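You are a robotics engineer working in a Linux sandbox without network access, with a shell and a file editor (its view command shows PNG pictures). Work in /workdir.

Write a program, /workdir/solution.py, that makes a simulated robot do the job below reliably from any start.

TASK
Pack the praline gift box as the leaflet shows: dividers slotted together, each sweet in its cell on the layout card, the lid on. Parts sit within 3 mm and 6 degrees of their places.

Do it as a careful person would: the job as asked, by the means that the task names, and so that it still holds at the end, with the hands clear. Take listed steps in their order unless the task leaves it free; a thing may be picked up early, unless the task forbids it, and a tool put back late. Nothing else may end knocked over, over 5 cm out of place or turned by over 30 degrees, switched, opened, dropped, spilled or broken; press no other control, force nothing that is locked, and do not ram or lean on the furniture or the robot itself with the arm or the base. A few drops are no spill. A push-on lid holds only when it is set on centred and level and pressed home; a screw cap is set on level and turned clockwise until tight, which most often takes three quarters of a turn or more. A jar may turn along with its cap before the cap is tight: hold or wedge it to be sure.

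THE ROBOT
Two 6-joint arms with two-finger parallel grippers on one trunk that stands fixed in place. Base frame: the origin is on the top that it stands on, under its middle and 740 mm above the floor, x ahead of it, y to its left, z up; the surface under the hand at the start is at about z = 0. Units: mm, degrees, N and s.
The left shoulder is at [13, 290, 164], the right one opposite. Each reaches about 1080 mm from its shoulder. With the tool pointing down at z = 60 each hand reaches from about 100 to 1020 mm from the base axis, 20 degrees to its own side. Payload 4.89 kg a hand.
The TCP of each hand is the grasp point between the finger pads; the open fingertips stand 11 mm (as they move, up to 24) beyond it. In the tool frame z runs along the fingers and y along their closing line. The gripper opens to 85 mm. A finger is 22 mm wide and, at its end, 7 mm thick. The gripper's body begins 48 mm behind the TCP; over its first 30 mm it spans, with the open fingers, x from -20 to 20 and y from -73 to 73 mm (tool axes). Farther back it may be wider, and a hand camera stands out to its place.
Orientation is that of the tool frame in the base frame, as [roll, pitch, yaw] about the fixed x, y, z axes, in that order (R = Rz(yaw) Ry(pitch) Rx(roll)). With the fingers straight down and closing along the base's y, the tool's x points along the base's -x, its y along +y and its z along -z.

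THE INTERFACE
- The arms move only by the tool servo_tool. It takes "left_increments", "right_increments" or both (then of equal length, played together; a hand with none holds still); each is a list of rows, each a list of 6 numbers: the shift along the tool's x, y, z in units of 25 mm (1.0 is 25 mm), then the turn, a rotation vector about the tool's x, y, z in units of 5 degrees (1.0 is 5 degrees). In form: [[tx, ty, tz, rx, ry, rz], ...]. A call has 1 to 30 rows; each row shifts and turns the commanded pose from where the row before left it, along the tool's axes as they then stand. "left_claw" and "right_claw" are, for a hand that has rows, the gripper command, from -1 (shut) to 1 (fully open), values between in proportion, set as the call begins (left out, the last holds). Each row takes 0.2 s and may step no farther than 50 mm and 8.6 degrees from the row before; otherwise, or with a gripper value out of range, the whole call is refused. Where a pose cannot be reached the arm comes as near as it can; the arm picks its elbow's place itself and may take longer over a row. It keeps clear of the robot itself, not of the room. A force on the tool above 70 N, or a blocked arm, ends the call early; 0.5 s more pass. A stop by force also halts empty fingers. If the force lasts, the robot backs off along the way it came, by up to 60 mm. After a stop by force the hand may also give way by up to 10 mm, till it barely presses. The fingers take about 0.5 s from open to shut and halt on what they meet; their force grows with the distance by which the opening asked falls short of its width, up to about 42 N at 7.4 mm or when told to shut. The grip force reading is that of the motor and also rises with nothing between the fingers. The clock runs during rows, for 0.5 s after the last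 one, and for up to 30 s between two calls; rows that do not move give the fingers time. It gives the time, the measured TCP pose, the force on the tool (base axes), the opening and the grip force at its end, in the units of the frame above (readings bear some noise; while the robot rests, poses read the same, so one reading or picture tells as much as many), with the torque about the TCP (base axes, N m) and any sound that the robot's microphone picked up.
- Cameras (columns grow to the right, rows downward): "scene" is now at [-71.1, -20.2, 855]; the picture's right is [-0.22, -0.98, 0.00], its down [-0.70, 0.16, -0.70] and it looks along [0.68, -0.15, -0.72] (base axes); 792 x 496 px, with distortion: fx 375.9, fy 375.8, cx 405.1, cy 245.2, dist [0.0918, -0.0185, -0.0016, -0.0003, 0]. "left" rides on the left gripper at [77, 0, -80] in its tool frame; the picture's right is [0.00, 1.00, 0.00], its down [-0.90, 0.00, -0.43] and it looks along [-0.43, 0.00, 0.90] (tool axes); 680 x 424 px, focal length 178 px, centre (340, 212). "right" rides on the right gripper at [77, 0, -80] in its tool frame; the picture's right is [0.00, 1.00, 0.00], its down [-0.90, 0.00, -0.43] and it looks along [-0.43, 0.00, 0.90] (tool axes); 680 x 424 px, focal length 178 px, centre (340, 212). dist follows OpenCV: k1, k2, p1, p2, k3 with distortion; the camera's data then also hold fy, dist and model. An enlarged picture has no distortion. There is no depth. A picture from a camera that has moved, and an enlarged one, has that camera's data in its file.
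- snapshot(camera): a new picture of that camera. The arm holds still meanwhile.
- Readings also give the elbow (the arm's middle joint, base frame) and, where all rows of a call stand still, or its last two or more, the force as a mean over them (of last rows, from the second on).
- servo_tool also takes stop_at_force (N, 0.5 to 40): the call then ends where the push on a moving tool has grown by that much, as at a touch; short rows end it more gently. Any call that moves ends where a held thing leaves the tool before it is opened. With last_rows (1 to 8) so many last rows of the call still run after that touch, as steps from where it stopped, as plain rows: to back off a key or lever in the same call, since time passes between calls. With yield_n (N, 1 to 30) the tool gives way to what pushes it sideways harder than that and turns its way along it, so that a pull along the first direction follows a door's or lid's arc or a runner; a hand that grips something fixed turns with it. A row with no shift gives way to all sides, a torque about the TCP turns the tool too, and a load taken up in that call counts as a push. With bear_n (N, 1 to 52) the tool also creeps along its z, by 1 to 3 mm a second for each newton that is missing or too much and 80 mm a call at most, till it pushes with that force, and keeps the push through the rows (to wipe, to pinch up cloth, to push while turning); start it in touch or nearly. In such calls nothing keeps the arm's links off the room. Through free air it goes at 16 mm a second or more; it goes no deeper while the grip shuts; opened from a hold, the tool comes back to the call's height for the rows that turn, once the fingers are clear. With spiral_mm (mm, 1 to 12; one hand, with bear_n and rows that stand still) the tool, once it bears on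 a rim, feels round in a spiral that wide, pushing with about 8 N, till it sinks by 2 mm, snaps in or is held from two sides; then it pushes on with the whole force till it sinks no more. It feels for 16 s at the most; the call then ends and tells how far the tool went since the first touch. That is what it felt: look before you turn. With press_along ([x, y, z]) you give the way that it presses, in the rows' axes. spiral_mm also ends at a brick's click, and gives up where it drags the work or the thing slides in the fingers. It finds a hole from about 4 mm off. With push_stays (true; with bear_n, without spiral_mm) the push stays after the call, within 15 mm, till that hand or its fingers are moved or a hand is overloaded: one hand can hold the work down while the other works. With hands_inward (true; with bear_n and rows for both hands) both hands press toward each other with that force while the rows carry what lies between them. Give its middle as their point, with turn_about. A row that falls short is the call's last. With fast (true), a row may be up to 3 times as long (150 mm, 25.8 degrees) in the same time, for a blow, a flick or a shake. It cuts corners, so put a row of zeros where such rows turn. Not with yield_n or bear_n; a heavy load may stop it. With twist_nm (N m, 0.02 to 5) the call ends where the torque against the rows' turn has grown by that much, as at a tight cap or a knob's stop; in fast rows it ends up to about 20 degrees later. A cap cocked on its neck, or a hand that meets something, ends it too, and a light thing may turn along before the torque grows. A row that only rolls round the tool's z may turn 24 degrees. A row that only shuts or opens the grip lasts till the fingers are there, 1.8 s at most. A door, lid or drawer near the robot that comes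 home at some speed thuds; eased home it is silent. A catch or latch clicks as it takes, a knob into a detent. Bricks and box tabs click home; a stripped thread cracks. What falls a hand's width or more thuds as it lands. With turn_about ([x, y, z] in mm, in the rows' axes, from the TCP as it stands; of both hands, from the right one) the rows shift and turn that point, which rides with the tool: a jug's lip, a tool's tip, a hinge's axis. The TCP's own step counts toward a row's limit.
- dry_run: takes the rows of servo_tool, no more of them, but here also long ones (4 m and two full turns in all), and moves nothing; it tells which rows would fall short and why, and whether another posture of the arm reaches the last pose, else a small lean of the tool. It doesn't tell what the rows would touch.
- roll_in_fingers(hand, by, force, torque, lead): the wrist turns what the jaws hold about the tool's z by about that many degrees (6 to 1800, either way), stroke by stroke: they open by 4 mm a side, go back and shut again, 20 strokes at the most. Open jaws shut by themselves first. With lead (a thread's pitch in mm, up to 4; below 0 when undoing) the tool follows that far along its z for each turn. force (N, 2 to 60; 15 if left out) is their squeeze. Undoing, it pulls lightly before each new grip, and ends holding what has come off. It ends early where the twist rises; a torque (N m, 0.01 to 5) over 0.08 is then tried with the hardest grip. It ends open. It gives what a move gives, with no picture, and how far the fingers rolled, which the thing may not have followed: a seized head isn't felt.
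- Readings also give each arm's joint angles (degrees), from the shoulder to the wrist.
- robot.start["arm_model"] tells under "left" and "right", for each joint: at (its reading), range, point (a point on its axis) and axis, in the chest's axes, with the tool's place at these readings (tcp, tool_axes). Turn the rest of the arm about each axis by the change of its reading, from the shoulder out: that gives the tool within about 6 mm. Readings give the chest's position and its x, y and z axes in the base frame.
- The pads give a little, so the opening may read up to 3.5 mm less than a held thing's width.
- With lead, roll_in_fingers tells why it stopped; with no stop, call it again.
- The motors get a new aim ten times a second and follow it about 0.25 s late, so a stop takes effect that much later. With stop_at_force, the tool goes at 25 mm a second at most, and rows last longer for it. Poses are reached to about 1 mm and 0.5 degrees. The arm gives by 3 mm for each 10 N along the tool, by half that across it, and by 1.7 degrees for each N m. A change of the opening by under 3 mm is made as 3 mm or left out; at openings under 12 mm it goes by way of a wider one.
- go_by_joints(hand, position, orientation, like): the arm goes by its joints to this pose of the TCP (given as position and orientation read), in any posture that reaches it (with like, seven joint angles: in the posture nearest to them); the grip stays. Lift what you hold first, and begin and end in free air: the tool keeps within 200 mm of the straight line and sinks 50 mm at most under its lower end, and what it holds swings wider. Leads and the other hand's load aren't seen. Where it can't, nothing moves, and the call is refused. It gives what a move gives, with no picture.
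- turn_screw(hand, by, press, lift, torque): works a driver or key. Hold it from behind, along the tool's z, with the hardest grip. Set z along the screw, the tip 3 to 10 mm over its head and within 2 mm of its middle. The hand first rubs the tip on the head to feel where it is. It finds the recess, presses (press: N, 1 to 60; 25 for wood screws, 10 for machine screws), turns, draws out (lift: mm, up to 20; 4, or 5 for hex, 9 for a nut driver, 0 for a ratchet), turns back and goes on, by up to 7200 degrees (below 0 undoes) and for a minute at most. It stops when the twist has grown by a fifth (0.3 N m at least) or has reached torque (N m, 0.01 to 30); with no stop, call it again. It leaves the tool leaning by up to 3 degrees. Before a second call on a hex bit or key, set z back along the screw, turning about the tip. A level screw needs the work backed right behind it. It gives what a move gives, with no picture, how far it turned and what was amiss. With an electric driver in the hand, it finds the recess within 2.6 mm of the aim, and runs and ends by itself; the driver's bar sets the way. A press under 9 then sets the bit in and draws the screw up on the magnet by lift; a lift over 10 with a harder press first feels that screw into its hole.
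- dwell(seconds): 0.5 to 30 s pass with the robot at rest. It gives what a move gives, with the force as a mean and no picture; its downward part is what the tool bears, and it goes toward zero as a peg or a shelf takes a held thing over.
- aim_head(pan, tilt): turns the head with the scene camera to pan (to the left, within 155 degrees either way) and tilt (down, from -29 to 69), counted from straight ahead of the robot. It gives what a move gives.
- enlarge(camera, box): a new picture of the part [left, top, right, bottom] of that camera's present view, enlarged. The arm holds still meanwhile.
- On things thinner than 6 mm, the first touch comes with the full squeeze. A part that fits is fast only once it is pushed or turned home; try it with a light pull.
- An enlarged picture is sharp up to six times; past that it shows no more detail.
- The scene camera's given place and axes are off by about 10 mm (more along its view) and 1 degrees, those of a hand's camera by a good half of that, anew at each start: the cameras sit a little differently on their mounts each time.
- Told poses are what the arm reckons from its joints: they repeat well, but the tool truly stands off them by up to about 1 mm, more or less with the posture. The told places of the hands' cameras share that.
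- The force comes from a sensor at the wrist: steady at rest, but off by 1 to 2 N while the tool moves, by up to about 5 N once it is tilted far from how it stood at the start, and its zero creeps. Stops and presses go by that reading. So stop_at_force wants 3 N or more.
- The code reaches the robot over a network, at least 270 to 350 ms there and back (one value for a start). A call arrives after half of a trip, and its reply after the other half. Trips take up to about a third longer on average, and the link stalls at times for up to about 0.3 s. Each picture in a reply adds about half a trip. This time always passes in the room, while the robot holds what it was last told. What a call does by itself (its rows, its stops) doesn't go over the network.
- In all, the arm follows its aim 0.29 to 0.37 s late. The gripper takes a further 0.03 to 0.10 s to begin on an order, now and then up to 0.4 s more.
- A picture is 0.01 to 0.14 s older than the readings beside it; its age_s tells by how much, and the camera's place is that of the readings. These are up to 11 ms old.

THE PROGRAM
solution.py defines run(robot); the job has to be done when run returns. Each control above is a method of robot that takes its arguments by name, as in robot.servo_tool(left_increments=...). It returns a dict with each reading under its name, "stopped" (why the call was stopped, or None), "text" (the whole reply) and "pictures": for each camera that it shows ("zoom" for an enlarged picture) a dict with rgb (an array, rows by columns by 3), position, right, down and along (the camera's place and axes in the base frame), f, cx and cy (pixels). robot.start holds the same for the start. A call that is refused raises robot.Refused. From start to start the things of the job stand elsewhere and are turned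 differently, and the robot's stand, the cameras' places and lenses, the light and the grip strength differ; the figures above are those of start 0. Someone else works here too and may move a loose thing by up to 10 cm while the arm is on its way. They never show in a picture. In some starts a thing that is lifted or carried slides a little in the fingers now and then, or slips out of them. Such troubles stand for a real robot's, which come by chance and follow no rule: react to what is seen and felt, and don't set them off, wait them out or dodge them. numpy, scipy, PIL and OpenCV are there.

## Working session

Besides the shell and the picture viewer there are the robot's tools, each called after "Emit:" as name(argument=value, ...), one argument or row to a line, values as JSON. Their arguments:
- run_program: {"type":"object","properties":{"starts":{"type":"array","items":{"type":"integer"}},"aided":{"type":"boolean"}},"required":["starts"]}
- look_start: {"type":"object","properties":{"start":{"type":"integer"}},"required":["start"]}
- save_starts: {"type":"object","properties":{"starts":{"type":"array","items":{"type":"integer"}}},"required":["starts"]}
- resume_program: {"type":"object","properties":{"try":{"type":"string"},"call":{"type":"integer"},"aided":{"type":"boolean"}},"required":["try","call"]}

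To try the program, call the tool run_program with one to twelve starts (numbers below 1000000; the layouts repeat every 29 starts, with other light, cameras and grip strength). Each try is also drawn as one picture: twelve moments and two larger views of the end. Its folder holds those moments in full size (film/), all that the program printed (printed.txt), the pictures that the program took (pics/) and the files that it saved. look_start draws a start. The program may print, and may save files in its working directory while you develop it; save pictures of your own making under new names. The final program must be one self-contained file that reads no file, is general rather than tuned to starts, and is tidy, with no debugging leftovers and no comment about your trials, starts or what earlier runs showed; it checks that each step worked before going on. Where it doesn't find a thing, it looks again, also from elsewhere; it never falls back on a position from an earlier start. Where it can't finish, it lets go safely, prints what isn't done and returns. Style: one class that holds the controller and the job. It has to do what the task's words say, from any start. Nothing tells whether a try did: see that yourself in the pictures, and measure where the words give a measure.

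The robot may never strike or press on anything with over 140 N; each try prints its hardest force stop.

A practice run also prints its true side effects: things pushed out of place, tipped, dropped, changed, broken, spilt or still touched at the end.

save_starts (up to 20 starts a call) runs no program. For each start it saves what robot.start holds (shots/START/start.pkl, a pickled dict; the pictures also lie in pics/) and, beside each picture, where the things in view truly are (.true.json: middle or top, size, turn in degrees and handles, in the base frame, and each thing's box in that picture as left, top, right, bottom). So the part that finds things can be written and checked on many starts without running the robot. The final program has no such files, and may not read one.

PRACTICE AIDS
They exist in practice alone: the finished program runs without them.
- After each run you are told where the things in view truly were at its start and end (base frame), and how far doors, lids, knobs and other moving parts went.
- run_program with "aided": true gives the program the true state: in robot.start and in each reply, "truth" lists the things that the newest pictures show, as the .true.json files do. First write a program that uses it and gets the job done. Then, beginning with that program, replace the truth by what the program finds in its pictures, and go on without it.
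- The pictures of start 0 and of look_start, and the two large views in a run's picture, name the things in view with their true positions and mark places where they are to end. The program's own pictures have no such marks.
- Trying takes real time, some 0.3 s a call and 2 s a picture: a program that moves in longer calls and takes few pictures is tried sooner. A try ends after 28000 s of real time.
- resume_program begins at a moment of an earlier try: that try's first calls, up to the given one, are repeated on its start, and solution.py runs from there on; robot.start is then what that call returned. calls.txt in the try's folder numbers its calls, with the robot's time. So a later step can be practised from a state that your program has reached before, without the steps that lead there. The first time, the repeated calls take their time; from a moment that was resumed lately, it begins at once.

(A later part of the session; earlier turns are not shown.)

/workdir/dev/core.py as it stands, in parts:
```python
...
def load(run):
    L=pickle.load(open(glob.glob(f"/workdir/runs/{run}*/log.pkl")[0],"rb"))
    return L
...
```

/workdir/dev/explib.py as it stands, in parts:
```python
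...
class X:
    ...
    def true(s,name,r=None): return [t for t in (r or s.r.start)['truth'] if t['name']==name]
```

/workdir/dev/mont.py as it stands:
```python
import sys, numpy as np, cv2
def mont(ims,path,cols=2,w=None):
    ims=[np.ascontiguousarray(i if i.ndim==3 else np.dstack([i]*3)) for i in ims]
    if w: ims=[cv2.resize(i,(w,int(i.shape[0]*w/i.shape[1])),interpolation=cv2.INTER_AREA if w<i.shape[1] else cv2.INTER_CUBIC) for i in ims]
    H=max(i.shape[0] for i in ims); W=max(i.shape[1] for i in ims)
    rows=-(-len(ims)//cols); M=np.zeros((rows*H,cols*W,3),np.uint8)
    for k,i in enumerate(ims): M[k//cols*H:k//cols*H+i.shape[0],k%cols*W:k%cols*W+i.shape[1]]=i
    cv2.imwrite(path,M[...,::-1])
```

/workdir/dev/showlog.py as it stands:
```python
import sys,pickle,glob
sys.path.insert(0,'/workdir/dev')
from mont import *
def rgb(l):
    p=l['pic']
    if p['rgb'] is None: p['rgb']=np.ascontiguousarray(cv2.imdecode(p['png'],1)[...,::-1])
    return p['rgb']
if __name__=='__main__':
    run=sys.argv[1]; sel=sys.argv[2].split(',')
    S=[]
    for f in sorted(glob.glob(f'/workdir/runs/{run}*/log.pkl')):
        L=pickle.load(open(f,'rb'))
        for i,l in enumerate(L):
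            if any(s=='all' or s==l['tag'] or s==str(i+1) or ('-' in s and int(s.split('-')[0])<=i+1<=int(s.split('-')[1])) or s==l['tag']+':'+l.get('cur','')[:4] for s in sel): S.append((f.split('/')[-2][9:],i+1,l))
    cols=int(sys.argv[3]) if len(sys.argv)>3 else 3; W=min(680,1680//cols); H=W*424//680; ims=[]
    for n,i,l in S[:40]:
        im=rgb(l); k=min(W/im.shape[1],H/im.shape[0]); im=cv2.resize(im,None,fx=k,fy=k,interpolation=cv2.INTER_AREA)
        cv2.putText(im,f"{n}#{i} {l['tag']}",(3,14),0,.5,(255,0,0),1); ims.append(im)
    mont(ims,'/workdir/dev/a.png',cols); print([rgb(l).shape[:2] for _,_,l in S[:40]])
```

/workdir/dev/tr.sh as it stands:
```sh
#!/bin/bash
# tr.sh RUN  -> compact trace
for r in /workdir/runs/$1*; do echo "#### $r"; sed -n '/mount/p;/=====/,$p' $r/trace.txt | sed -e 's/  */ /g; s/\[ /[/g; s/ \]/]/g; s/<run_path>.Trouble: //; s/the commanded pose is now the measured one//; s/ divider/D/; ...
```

```bash
cd /workdir && dev/tr.sh 025_start6 170 | tail -42; python3 -c "
import json,glob
f=sorted(glob.glob('shots/1/pics/*.true.json'))[0]
for t in json.load(open(f)) if isinstance(json.load(open(f)),list) else json.load(open(f))['things']: print(t)
" | cut -c1-330
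```

```text
[206 #76] m white 2 True 0.87 moved [0. 0.1 1.9 -0.2] err [1.4 -0.9 3.2 0.2]
[208 #76] lower 15.9 -> 16.5 [-0.2, -0.3, 0.0]
[209 #76] gap 20 -> 21.4 6.8
[213 #77] m box 1 True 1.00 moved [-0.1 -0.4 0. 0.] err [0.6 -0.5 1.3 0.5]
[213 #77] inhand 21.4 6.7 0.83 slid [-3.6 0.2 6.1 0. 0. -0.] err [0.9 -1.2 3.8 -0.4] -> err [1. -4.7 -2.3 -0.4]
[216 #78] m box 1 True 0.99 moved [0.1 0.3 0. 0.] err [0.6 -0.2 1.3 0.5]
[216 #78] inhand 21.4 7.0 0.86 slid [-0.4 0. 0.9 0. 0. 0.] err [1. -4.9 -2.5 -0.4] -> err [1. -5.3 -3.5 -0.4]
[216 #78] set_down off [0.3 0.1 22.3 0.1 -0.1 0.1]
[217 #78] lower 15.1 -> 14.2 [0.3, -0.3, 0.0]
[218 #78] gap 28 -> 28.1 0.0
[221 #79] m box 1 True 0.86 moved [-0. -0.3 0. -0.] err [0.6 -0.5 1.3 0.5]
[221 #79] m white 1 True 1.00 moved [-3.8 -0.6 0. 0.4] err [1.1 -0.6 1.3 -0.1]
[221 #79] IN PLACE white False [-4.1 -0.6 0. 0.5]
[221 #79] grip white [0. 0. 38.] lean 0 room 56
[223 #80] m white 2 True 0.90 moved [0.4 0.1 1.9 -0.1] err [1.2 -0.9 3.2 -0.1]
[225 #80] lower 16.4 -> 13.3 [0.0, -0.1, 1.0]
[225 #80] LET GO the fingers met something over the white
[226 #80] gap 45.3 -> 45.2 0.1
[229 #81] m box 1 True 0.85 moved [-0. 0.3 0. 0.] err [0.5 -0.2 1.3 0.5]
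[229 #81] m white 1 True 1.00 moved [-0.3 -0.2 0. 0.3] err [1. -0.6 3.2 0.1]
[229 #81] IN PLACE white False [-3.7 -0.6 1.9 0.7]
[229 #81] grip white [0. 0. 38.] lean 0 room 56
[231 #82] m white 2 True 0.90 moved [0. 0.4 0. -0.4] err [1.4 -0.7 3.2 -0.2]
[233 #82] lower 15.9 -> 13.5 [-0.2, -0.2, 0.8]
[233 #82] LET GO the fingers met something over the white
[234 #82] gap 45.3 -> 45.2 0.0
[237 #83] m box 1 True 0.87 moved [-0. 0. 0. -0.] err [0.5 -0.2 1.3 0.4]
[237 #83] m white 1 True 1.00 moved [-0. -0.4 0. 0.3] err [1. -0.6 3.2 0.1]
[237 #83] IN PLACE white False [-3.7 -0.6 1.9 0.7]
[237 #83] grip white [0. 0. 38.] lean 0 room 56
[239 #84] m white 2 True 0.89 moved [0.1 0.1 0.4 -0.1] err [1.1 -0.7 3.7 -0.]
[241 #84] lower 16.1 -> 13.5 [-0.5, 0.0, 0.8]
[241 #84] LET GO the fingers met something over the white
[242 #84] gap 45.3 -> 45.2 0.0
[245 #85] m box 1 True 0.88 moved [0.2 -0. 0. 0.] err [0.7 -0.2 1.3 0.5]
[245 #85] m white 1 True 0.97 moved [-0. 0.1 0. -0.1] err [1.2 -0.7 3.7 -0.2]
[245 #85] IN PLACE white False [-3.6 -0.6 2.4 0.4]
[245 #85] grip white [0. 0. 38.] lean 0 room 56
[247 #86] m white 2 True 0.89 moved [0. -0.1 -0. 0.2] err [1.1 -0.7 3.6 0.1]
[249 #86] lower 16.4 -> 13.3 [-0.2, -0.4, 1.2]
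[249 #86] LET GO the fingers met something over the white
[250 #86] gap 45.3 -> 45.2 0.1
{'name': 'gift box', 'centre': [761.0, -202.0, 11.0], 'size': [138.0, 132.0, 18.0], 'yaw': 85.0, 'tilt': 0, 'foot_top_z': [2.0, 20.0], 'box': [220, 252, 278, 296]}
{'name': 'long divider', 'centre': [728.0, -415.0, 15.0], 'size': [123.0, 2.0, 20.0], 'yaw': 90.0, 'tilt': 0, 'foot_top_z': [5.0, 25.0], 'box': [139, 265, 190, 270]}
{'name': 'short divider', 'centre': [816.0, -415.0, 15.0], 'size': [90.0, 2.0, 20.0], 'yaw': 90.0, 'tilt': 0, 'foot_top_z': [5.0, 25.0], 'box': [160, 289, 196, 294]}
{'name': 'long divider', 'centre': [684.0, -415.0, 15.0], 'size': [123.0, 2.0, 20.0], 'yaw': 90.0, 'tilt': 0, 'foot_top_z': [5.0, 25.0], 'box': [130, 251, 184, 256]}
{'name': 'short divider', 'centre': [772.0, -415.0, 15.0], 'size': [90.0, 2.0, 20.0], 'yaw': 90.0, 'tilt': 0, 'foot_top_z': [5.0, 25.0], 'box': [152, 278, 190, 282]}
{'name': 'dark praline', 'centre': [686.0, 36.0, 16.0], 'size': [27.0, 27.0, 25.0], 'yaw': 90.0, 'tilt': 0, 'foot_top_z': [3.0, 28.0], 'box': [332, 248, 343, 260]}
{'name': 'white praline', 'centre': [748.0, -18.0, 15.0], 'size': [23.0, 23.0, 24.0], 'yaw': 90.0, 'tilt': 0, 'foot_top_z': [3.0, 27.0], 'box': [313, 267, 322, 279]}
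{'name': 'raspberry praline', 'centre': [682.0, 98.0, 16.0], 'size': [27.0, 27.0, 25.0], 'yaw': 89.0, 'tilt': 0, 'foot_top_z': [3.0, 28.0], 'box': [357, 246, 368, 259]}
{'name': 'pistachio praline', 'centre': [733.0, 92.0, 15.0], 'size': [27.0, 27.0, 24.0], 'yaw': 105.0, 'tilt': 0, 'foot_top_z': [3.0, 27.0], 'box': [354, 262, 365, 276]}
{'name': 'foiled praline', 'centre': [681.0, -33.0, 16.0], 'size': [27.0, 27.0, 25.0], 'yaw': 72.0, 'tilt': 0, 'foot_top_z': [3.0, 28.0], 'box': [305, 246, 316, 259]}
{'name': 'blueberry praline', 'centre': [735.0, 37.0, 15.0], 'size': [27.0, 27.0, 24.0], 'yaw': 93.0, 'tilt': 0, 'foot_top_z': [3.0, 27.0], 'box': [333, 263, 343, 276]}
{'name': 'marzipan bar', 'centre': [796.0, 15.0, 15.0], 'size': [100.0, 20.0, 24.0], 'yaw': 98.0, 'tilt': 0, 'foot_top_z': [3.0, 27.0], 'box': [312, 279, 348, 293]}
{'name': 'ribboned lid', 'centre': [790.0, -634.0, 26.0], 'size': [137.0, 131.0, 51.0], 'yaw': 85.0, 'tilt': 0, 'foot_top_z': [0.0, 51.0], 'box': [47, 260, 136, 307]}
{'name': 'layout card', 'centre': [482.0, -425.0, 89.0], 'size': [220.0, 133.0, 179.0], 'yaw': 70.0, 'tilt': 0, 'foot_top_z': [0.0, 179.0], 'box': [0, 118, 176, 213]}
{'name': 'praline leaflet', 'centre': [530.0, -67.0, 133.0], 'size': [420.0, 193.0, 265.0], 'yaw': 91.0, 'tilt': 0, 'foot_top_z': [0.0, 265.0], 'box': [0, 147, 475, 242]}
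```

```bash
cd /workdir && dev/tr.sh 025_start1 200 | grep -n -i -E "STOP|=====|LET GO|gap|grip " | head -70; ls runs/025_start1 runs/025_start1/film | head -40
```

```text
3:[63 #41] ===== longD
6:[65 #42] grip longD [0. 0. 34.] lean 0 room 49
9:[71 #43] gap 0 -> 1.9 27.7
18:[87 #46] gap 15 -> 14.8 0.0
22:[90 #47] ===== longD
25:[92 #48] grip longD [0. 0. 34.] lean 0 room 49
28:[97 #49] gap 0 -> 1.9 27.8
29:[99 #49] STOP stopped in row 2 (right hand): the held thing left the tool; 
30:[99 #49] LET GO stopped in row 2 (right hand): the held thing left the tool; 
31:[100 #49] gap 10.0 -> 10.0 0.1
34:[103 #50] grip longD [0. 0. 34.] lean 0 room 49
37:[108 #51] gap 0 -> 1.9 28.0
38:[111 #51] STOP stopped in row 7 (right hand): the held thing left the tool; 
39:[111 #51] LET GO stopped in row 7 (right hand): the held thing left the tool; 
40:[112 #51] gap 10.0 -> 10.0 0.1
46:[120 #55] grip longD [0. 0. 34.] lean 0 room 49
49:[125 #56] gap 0 -> 1.9 28.2
84:[171 #68] LET GO the longD did not go all the way down
87:[179 #69] gap 15 -> 14.8 0.0
93:[189 #73] grip longD [0. 0. 34.] lean 0 room 49
96:[196 #74] gap 0 -> 1.9 27.9
109:[215 #79] gap 15 -> 14.8 0.1
113:[218 #80] ===== shortD
117:[222 #82] grip shortD [-16. 0. 34.] lean 0 room 49
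120:[227 #83] gap 0 -> 1.9 27.7
133:[245 #87] gap 15 -> 14.8 0.0
137:[248 #88] ===== shortD
141:[252 #90] grip shortD [-16. 0. 34.] lean 0 room 49
144:[257 #91] LET GO the fingers met something over the shortD
145:[258 #91] gap 29.9 -> 30.0 0.2
149:[263 #93] grip shortD [-16. 0. 34.] lean 0 room 49
152:[268 #94] gap 0 -> 1.9 27.2
191:[330 #108] LET GO the shortD did not go all the way down
194:[337 #109] gap 15 -> 14.8 0.1
198:[342 #111] grip shortD [-16. 0. 34.] lean 0 room 49
201:[348 #112] gap 0 -> 1.9 27.6
208:[358 #114] gap 15 -> 14.8 0.0
212:[361 #115] ===== dark
215:[363 #116] grip dark [0. 0. 36.] lean 0 room 36
218:[368 #117] gap 24 -> 25.2 2.8
219:[369 #117] STOP stopped in row 3 (right hand): the held thing left the tool; 
220:[369 #117] LET GO stopped in row 3 (right hand): the held thing left the tool; 
221:[370 #117] gap 34.0 -> 34.0 0.0
224:[373 #118] grip dark [0. 0. 36.] lean 0 room 36
227:[379 #119] gap 24 -> 25.6 3.9
234:[388 #121] gap 32 -> 31.9 0.1
238:[391 #122] ===== white
241:[393 #123] grip white [0. 0. 38.] lean 0 room 51
244:[398 #124] gap 20 -> 22.1 4.6
245:[401 #124] STOP stopped in row 4 (right hand): the held thing left the tool; 
246:[401 #124] LET GO stopped in row 4 (right hand): the held thing left the tool; 
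247:[402 #124] gap 29.9 -> 30.0 0.1
264:[431 #140] LET GO could not m the white
265:[432 #140] gap 95.2 -> 85.2 0.0
278:[456 #152] LET GO could not m the white
279:[457 #152] gap 95.2 -> 85.2 0.1
297:[486 #169] LET GO could not m the white
298:[487 #169] gap 95.2 -> 85.2 0.0
315:[517 #185] LET GO could not m the white
316:[518 #185] gap 95.2 -> 85.2 0.0
runs/025_start1:
calls.txt
film
film.png
log.pkl
pics
printed.txt
solution.py
trace.txt

runs/025_start1/film:
00_0s.png
01_50s.png
02_81s.png
03_131s.png
04_192s.png
05_268s.png
06_333s.png
07_463s.png
08_640s.png
09_840s.png
10_945s.png
11_1071s.png
```

```bash
cd /workdir && grep -l "left the tool" runs/*/calls.txt runs/*/printed.txt runs/*/trace.txt 2>/dev/null; grep -n "left the tool" runs/025_start[13]/trace.txt | cut -c1-120; sed -n '1,3p;96,113p' runs/025_start1/calls.txt | cut -c1-260; python3 dev/showlog.py 025_start[01] find_notches 3
```

```text
runs/023_start1/printed.txt
runs/025_start1/printed.txt
runs/025_start3/printed.txt
runs/023_start1/trace.txt
runs/025_start1/trace.txt
runs/025_start3/trace.txt
runs/025_start1/trace.txt:76:[99 #49] STOP stopped in row 2 (right hand): the held thing left the tool; the commanded po
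runs/025_start1/trace.txt:77:[99 #49] LET GO <run_path>.Trouble: stopped in row 2 (right hand): the held thing left the 
runs/025_start1/trace.txt:85:[111 #51] STOP stopped in row 7 (right hand): the held thing left the tool; the commanded p
runs/025_start1/trace.txt:86:[111 #51] LET GO <run_path>.Trouble: stopped in row 7 (right hand): the held thing left the
runs/025_start1/trace.txt:266:[369 #117] STOP stopped in row 3 (right hand): the held thing left the tool; the commanded
runs/025_start1/trace.txt:267:[369 #117] LET GO <run_path>.Trouble: stopped in row 3 (right hand): the held thing left t
runs/025_start1/trace.txt:292:[401 #124] STOP stopped in row 4 (right hand): the held thing left the tool; the commanded
runs/025_start1/trace.txt:293:[401 #124] LET GO <run_path>.Trouble: stopped in row 4 (right hand): the held thing left t
runs/025_start3/trace.txt:84:[108 #56] STOP stopped in row 3 (left hand): the held thing left the tool; the commanded po
runs/025_start3/trace.txt:85:[108 #56] LET GO <run_path>.Trouble: stopped in row 3 (left hand): the held thing left the 
1 1.7 s servo_tool
2 3.4 s servo_tool
3 5.9 s servo_tool
96 216.2 s servo_tool
97 218.1 s servo_tool
98 219.7 s servo_tool
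99 221.1 s servo_tool
100 222.8 s servo_tool
101 224.3 s servo_tool
102 226.5 s servo_tool
103 226.9 s enlarge
104 230.2 s servo_tool
105 230.5 s enlarge
106 232.8 s servo_tool
107 235.0 s servo_tool
108 236.7 s servo_tool
109 238.3 s servo_tool
110 239.6 s servo_tool
111 241.8 s servo_tool
112 243.6 s servo_tool
113 245.1 s servo_tool
[(424, 680), (424, 680), (424, 680), (424, 680)]
```

View /workdir/dev/a.png

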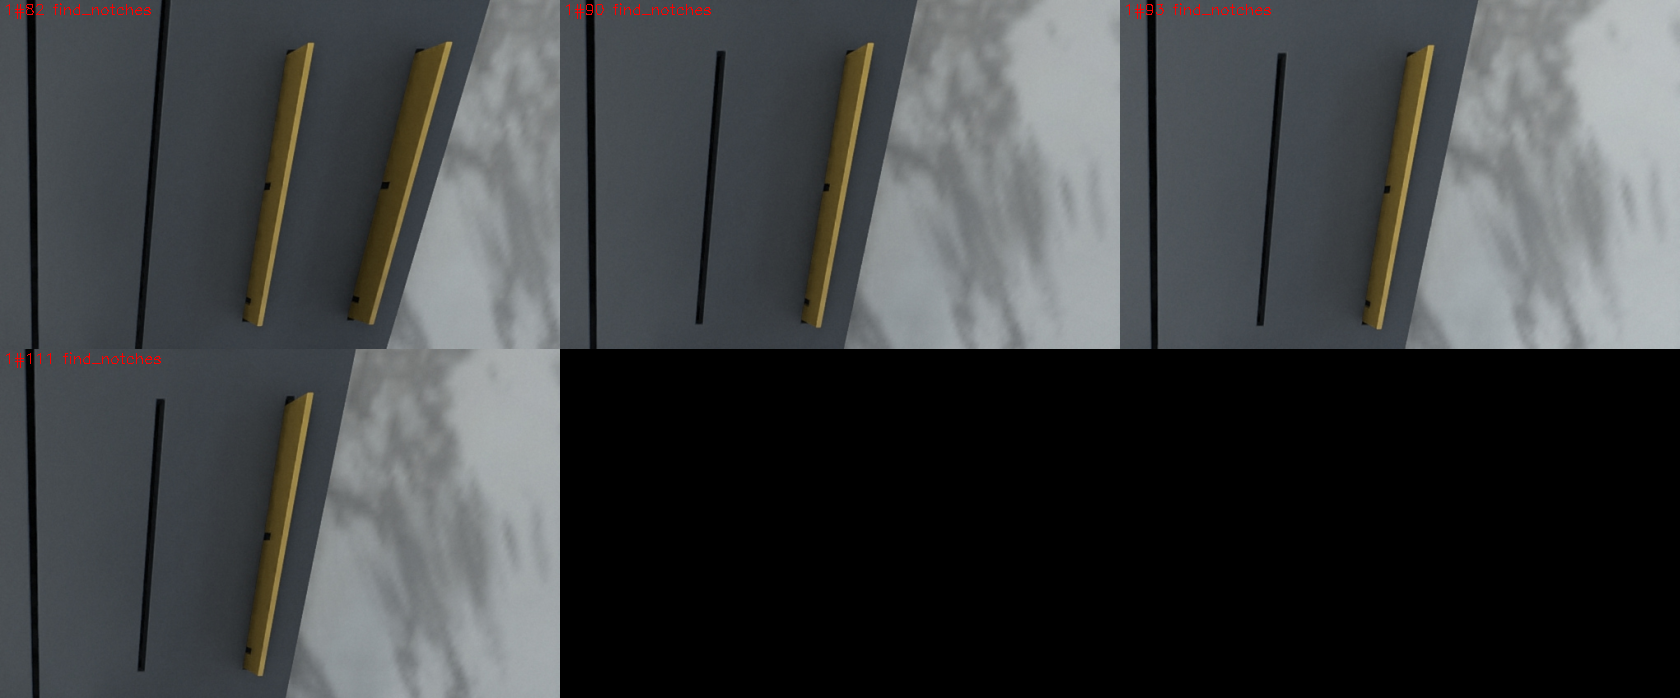

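```bash
cd /workdir && grep -n -B4 -A3 "left the tool" runs/023_start1/trace.txt | sed 's/  */ /g' | cut -c1-170 | head -30; echo; dev/tr.sh 025_start3 170 | sed -n '1,200p' | grep -n -B8 -A22 "STOP" | head -50; tail -25 runs/025_start1/printed.txt | cut -c1-200
```

```text
56-[70 #45] grip long divider [ 0. 0. 34.] lean 0 room 49
57-[72 #46] measure long divider 2 True 0.54 moved [ 0.4 -0. 2.2 0. ] err [0.4 1. 1.1 0.1]
58-[74 #46] lower 16.7 -> 16.9 [-0.5, 0.0, 0.5]
59-[75 #46] gap 0 -> 1.9 27.7
60:[77 #46] STOP stopped in row 2 (right hand): the held thing left the tool; the commanded pose is now the measured one
61:[77 #46] LET GO <run_path>.Trouble: stopped in row 2 (right hand): the held thing left the tool; the commanded pose is now the measured one
62-[78 #46] gap 10.0 -> 10.0 0.0
63-[81 #47] recog long divider 0.66 err [-0.3 0.5 -1.1 0.4]
64-[81 #47] measure long divider 1 True 0.83 moved [ 0.6 0.1 0. -0.3] err [ 0.3 0.7 -1.1 0. ]

29-[95 #53] lower 16.4 -> 16.7 [0.1, -0.3, 0.2]
30-[96 #53] gap 0 -> 2.0 34.7
31-[100 #54] m box 1 True 0.98 moved [-0. -0.1 0. -0.] err [-0.7 0.1 0.8 0.1]
32-[100 #54] inhand 2.0 34.4 1.00 slid [-0.1 -0.2 -0. -0. -0. 0.] err [0.3 0.2 0.2 -0.] -> err [0.3 -0.1 0.2 -0.]
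33-[103 #55] m box 1 True 0.97 moved [0.2 -0.3 0. -0.] err [-0.5 -0.2 0.8 0.1]
34-[103 #55] inhand 2.0 35.2 0.95 slid [-5.7 -0. 0. -0. -0. -0.] err [0.3 -0.4 -0.1 -0.1] -> err [6. -0.4 -0.1 -0.1]
35-[105 #56] m box 1 True 0.97 moved [-0.1 0.1 0. -0.] err [-0.6 -0.1 0.8 0.1]
36-[105 #56] inhand 2.0 35.0 0.91 slid [-2.4 0. 0. 0. -0. -0.] err [5.2 -0.1 -0.2 -0.] -> err [7.6 -0.1 -0.2 -0.]
37:[108 #56] STOP stopped in row 3 (left hand): the held thing left the tool; 
38-[108 #56] LET GO stopped in row 3 (left hand): the held thing left the tool; 
39-[109 #56] gap 10.0 -> 10.1 0.0
40-[112 #57] recog longD 0.13 err [-202.5 33.5 -0.3 -45.6] TILT 7
41-[114 #58] spot longD 0.42 err [-108.6 15.3 -0.3 -81.6] TILT 7; 0.41 err [-98.3 27.8 -0.3 88.6] TILT 7
42-[115 #59] recog longD 0.41 err [-99.1 17. -0.3 87.4] TILT 7
43-[116 #60] recog longD 0.43 err [-103.2 31.6 -0.3 -61.5] TILT 7
44-[117 #61] recog longD 0.46 err [-99. -6. -0.3 87.7] TILT 7
45-[119 #62] spot longD 0.53 err [-113.1 -41.1 -0.3 87.3] TILT 7; 0.41 err [-106.9 18.3 -0.3 -83.] TILT 7
46-[120 #63] recog longD 0.25 err [-112.3 -33. -0.3 88.3] TILT 7
47-[121 #64] recog longD 0.42 err [-98.3 17. -0.3 87.4] TILT 7
48-[122 #65] recog longD 0.47 err [-107.9 14.1 -0.3 77.6] TILT 7
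49-[124 #66] spot longD 0.73 err [-2.2 -1.7 -0.3 0.1] TILT 7; 0.64 err [36.5 -79.1 -0.3 -1.6] TILT 7
50-[125 #67] recog longD 0.78 err [-0.7 -2.1 -0.3 0.4] TILT 7
51-[127 #68] m box 1 True 0.91 moved [-0.3 0.1 0. 0.] err [-0.9 0.1 0.8 0.2]
52-[127 #68] m longD 1 True 0.47 moved [0.6 -0.3 0. 0.] err [-1.3 -1.8 -0.3 0.5] TILT 7
53-[127 #68] IN PLACE longD False [9.3 2.5 -1. 0.3]
54-[127 #68] grip longD [0. 0. 34.] lean 0 room 51
55-[129 #69] m longD 2 False 0.45 moved [-0.4 -0.7 5.7 -0.] err [-0.9 -1.1 5.4 0.4] TILT 7
56-[129 #69] LET GO the longD has moved
57-[130 #69] gap 29.9 -> 30.0 0.0
58-[133 #70] m box 1 True 0.90 moved [0.2 0. 0. -0.] err [-0.7 0.1 0.8 0.2]
59-[133 #70] m longD 1 True 0.67 moved [-0.1 -0.1 0. -0.2] err [-1.2 -1.7 -0.3 0.2] TILT 7
Trying again: stopped in row 2 (right hand): the held thing left the tool; the commanded pose is now the measured one.
Trying again: stopped in row 7 (right hand): the held thing left the tool; the commanded pose is now the measured one.
Trying again: the long divider did not go all the way down.
Trying again: the fingers met something over the short divider.
Trying again: the short divider did not go all the way down.
Trying again: stopped in row 3 (right hand): the held thing left the tool; the commanded pose is now the measured one.
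Trying again: stopped in row 4 (right hand): the held thing left the tool; the commanded pose is now the measured one.
Trying again: could not measure the white praline.
Trying again: could not measure the white praline.
Trying again: could not measure the white praline.
Trying again: could not measure the white praline.
Gave up: the white praline would not go into its place. Not packed: white praline, raspberry praline, pistachio praline, foiled praline, blueberry praline, marzipan bar, lid.
calls 519 pics 185 cpu 174 wall 1048
```

```bash
cd /workdir && python3 dev/showlog.py 025_start1 49,50,51,52,55,117,118,125,126 3 && cp dev/a.png dev/b.png && python3 dev/showlog.py 025_start3 55-60 3
```

```text
[(424, 680), (424, 680), (424, 680), (424, 680), (424, 680), (424, 680), (424, 680), (424, 680), (424, 680)]
[(424, 680), (424, 680), (424, 680), (424, 680), (424, 680), (424, 680)]
```

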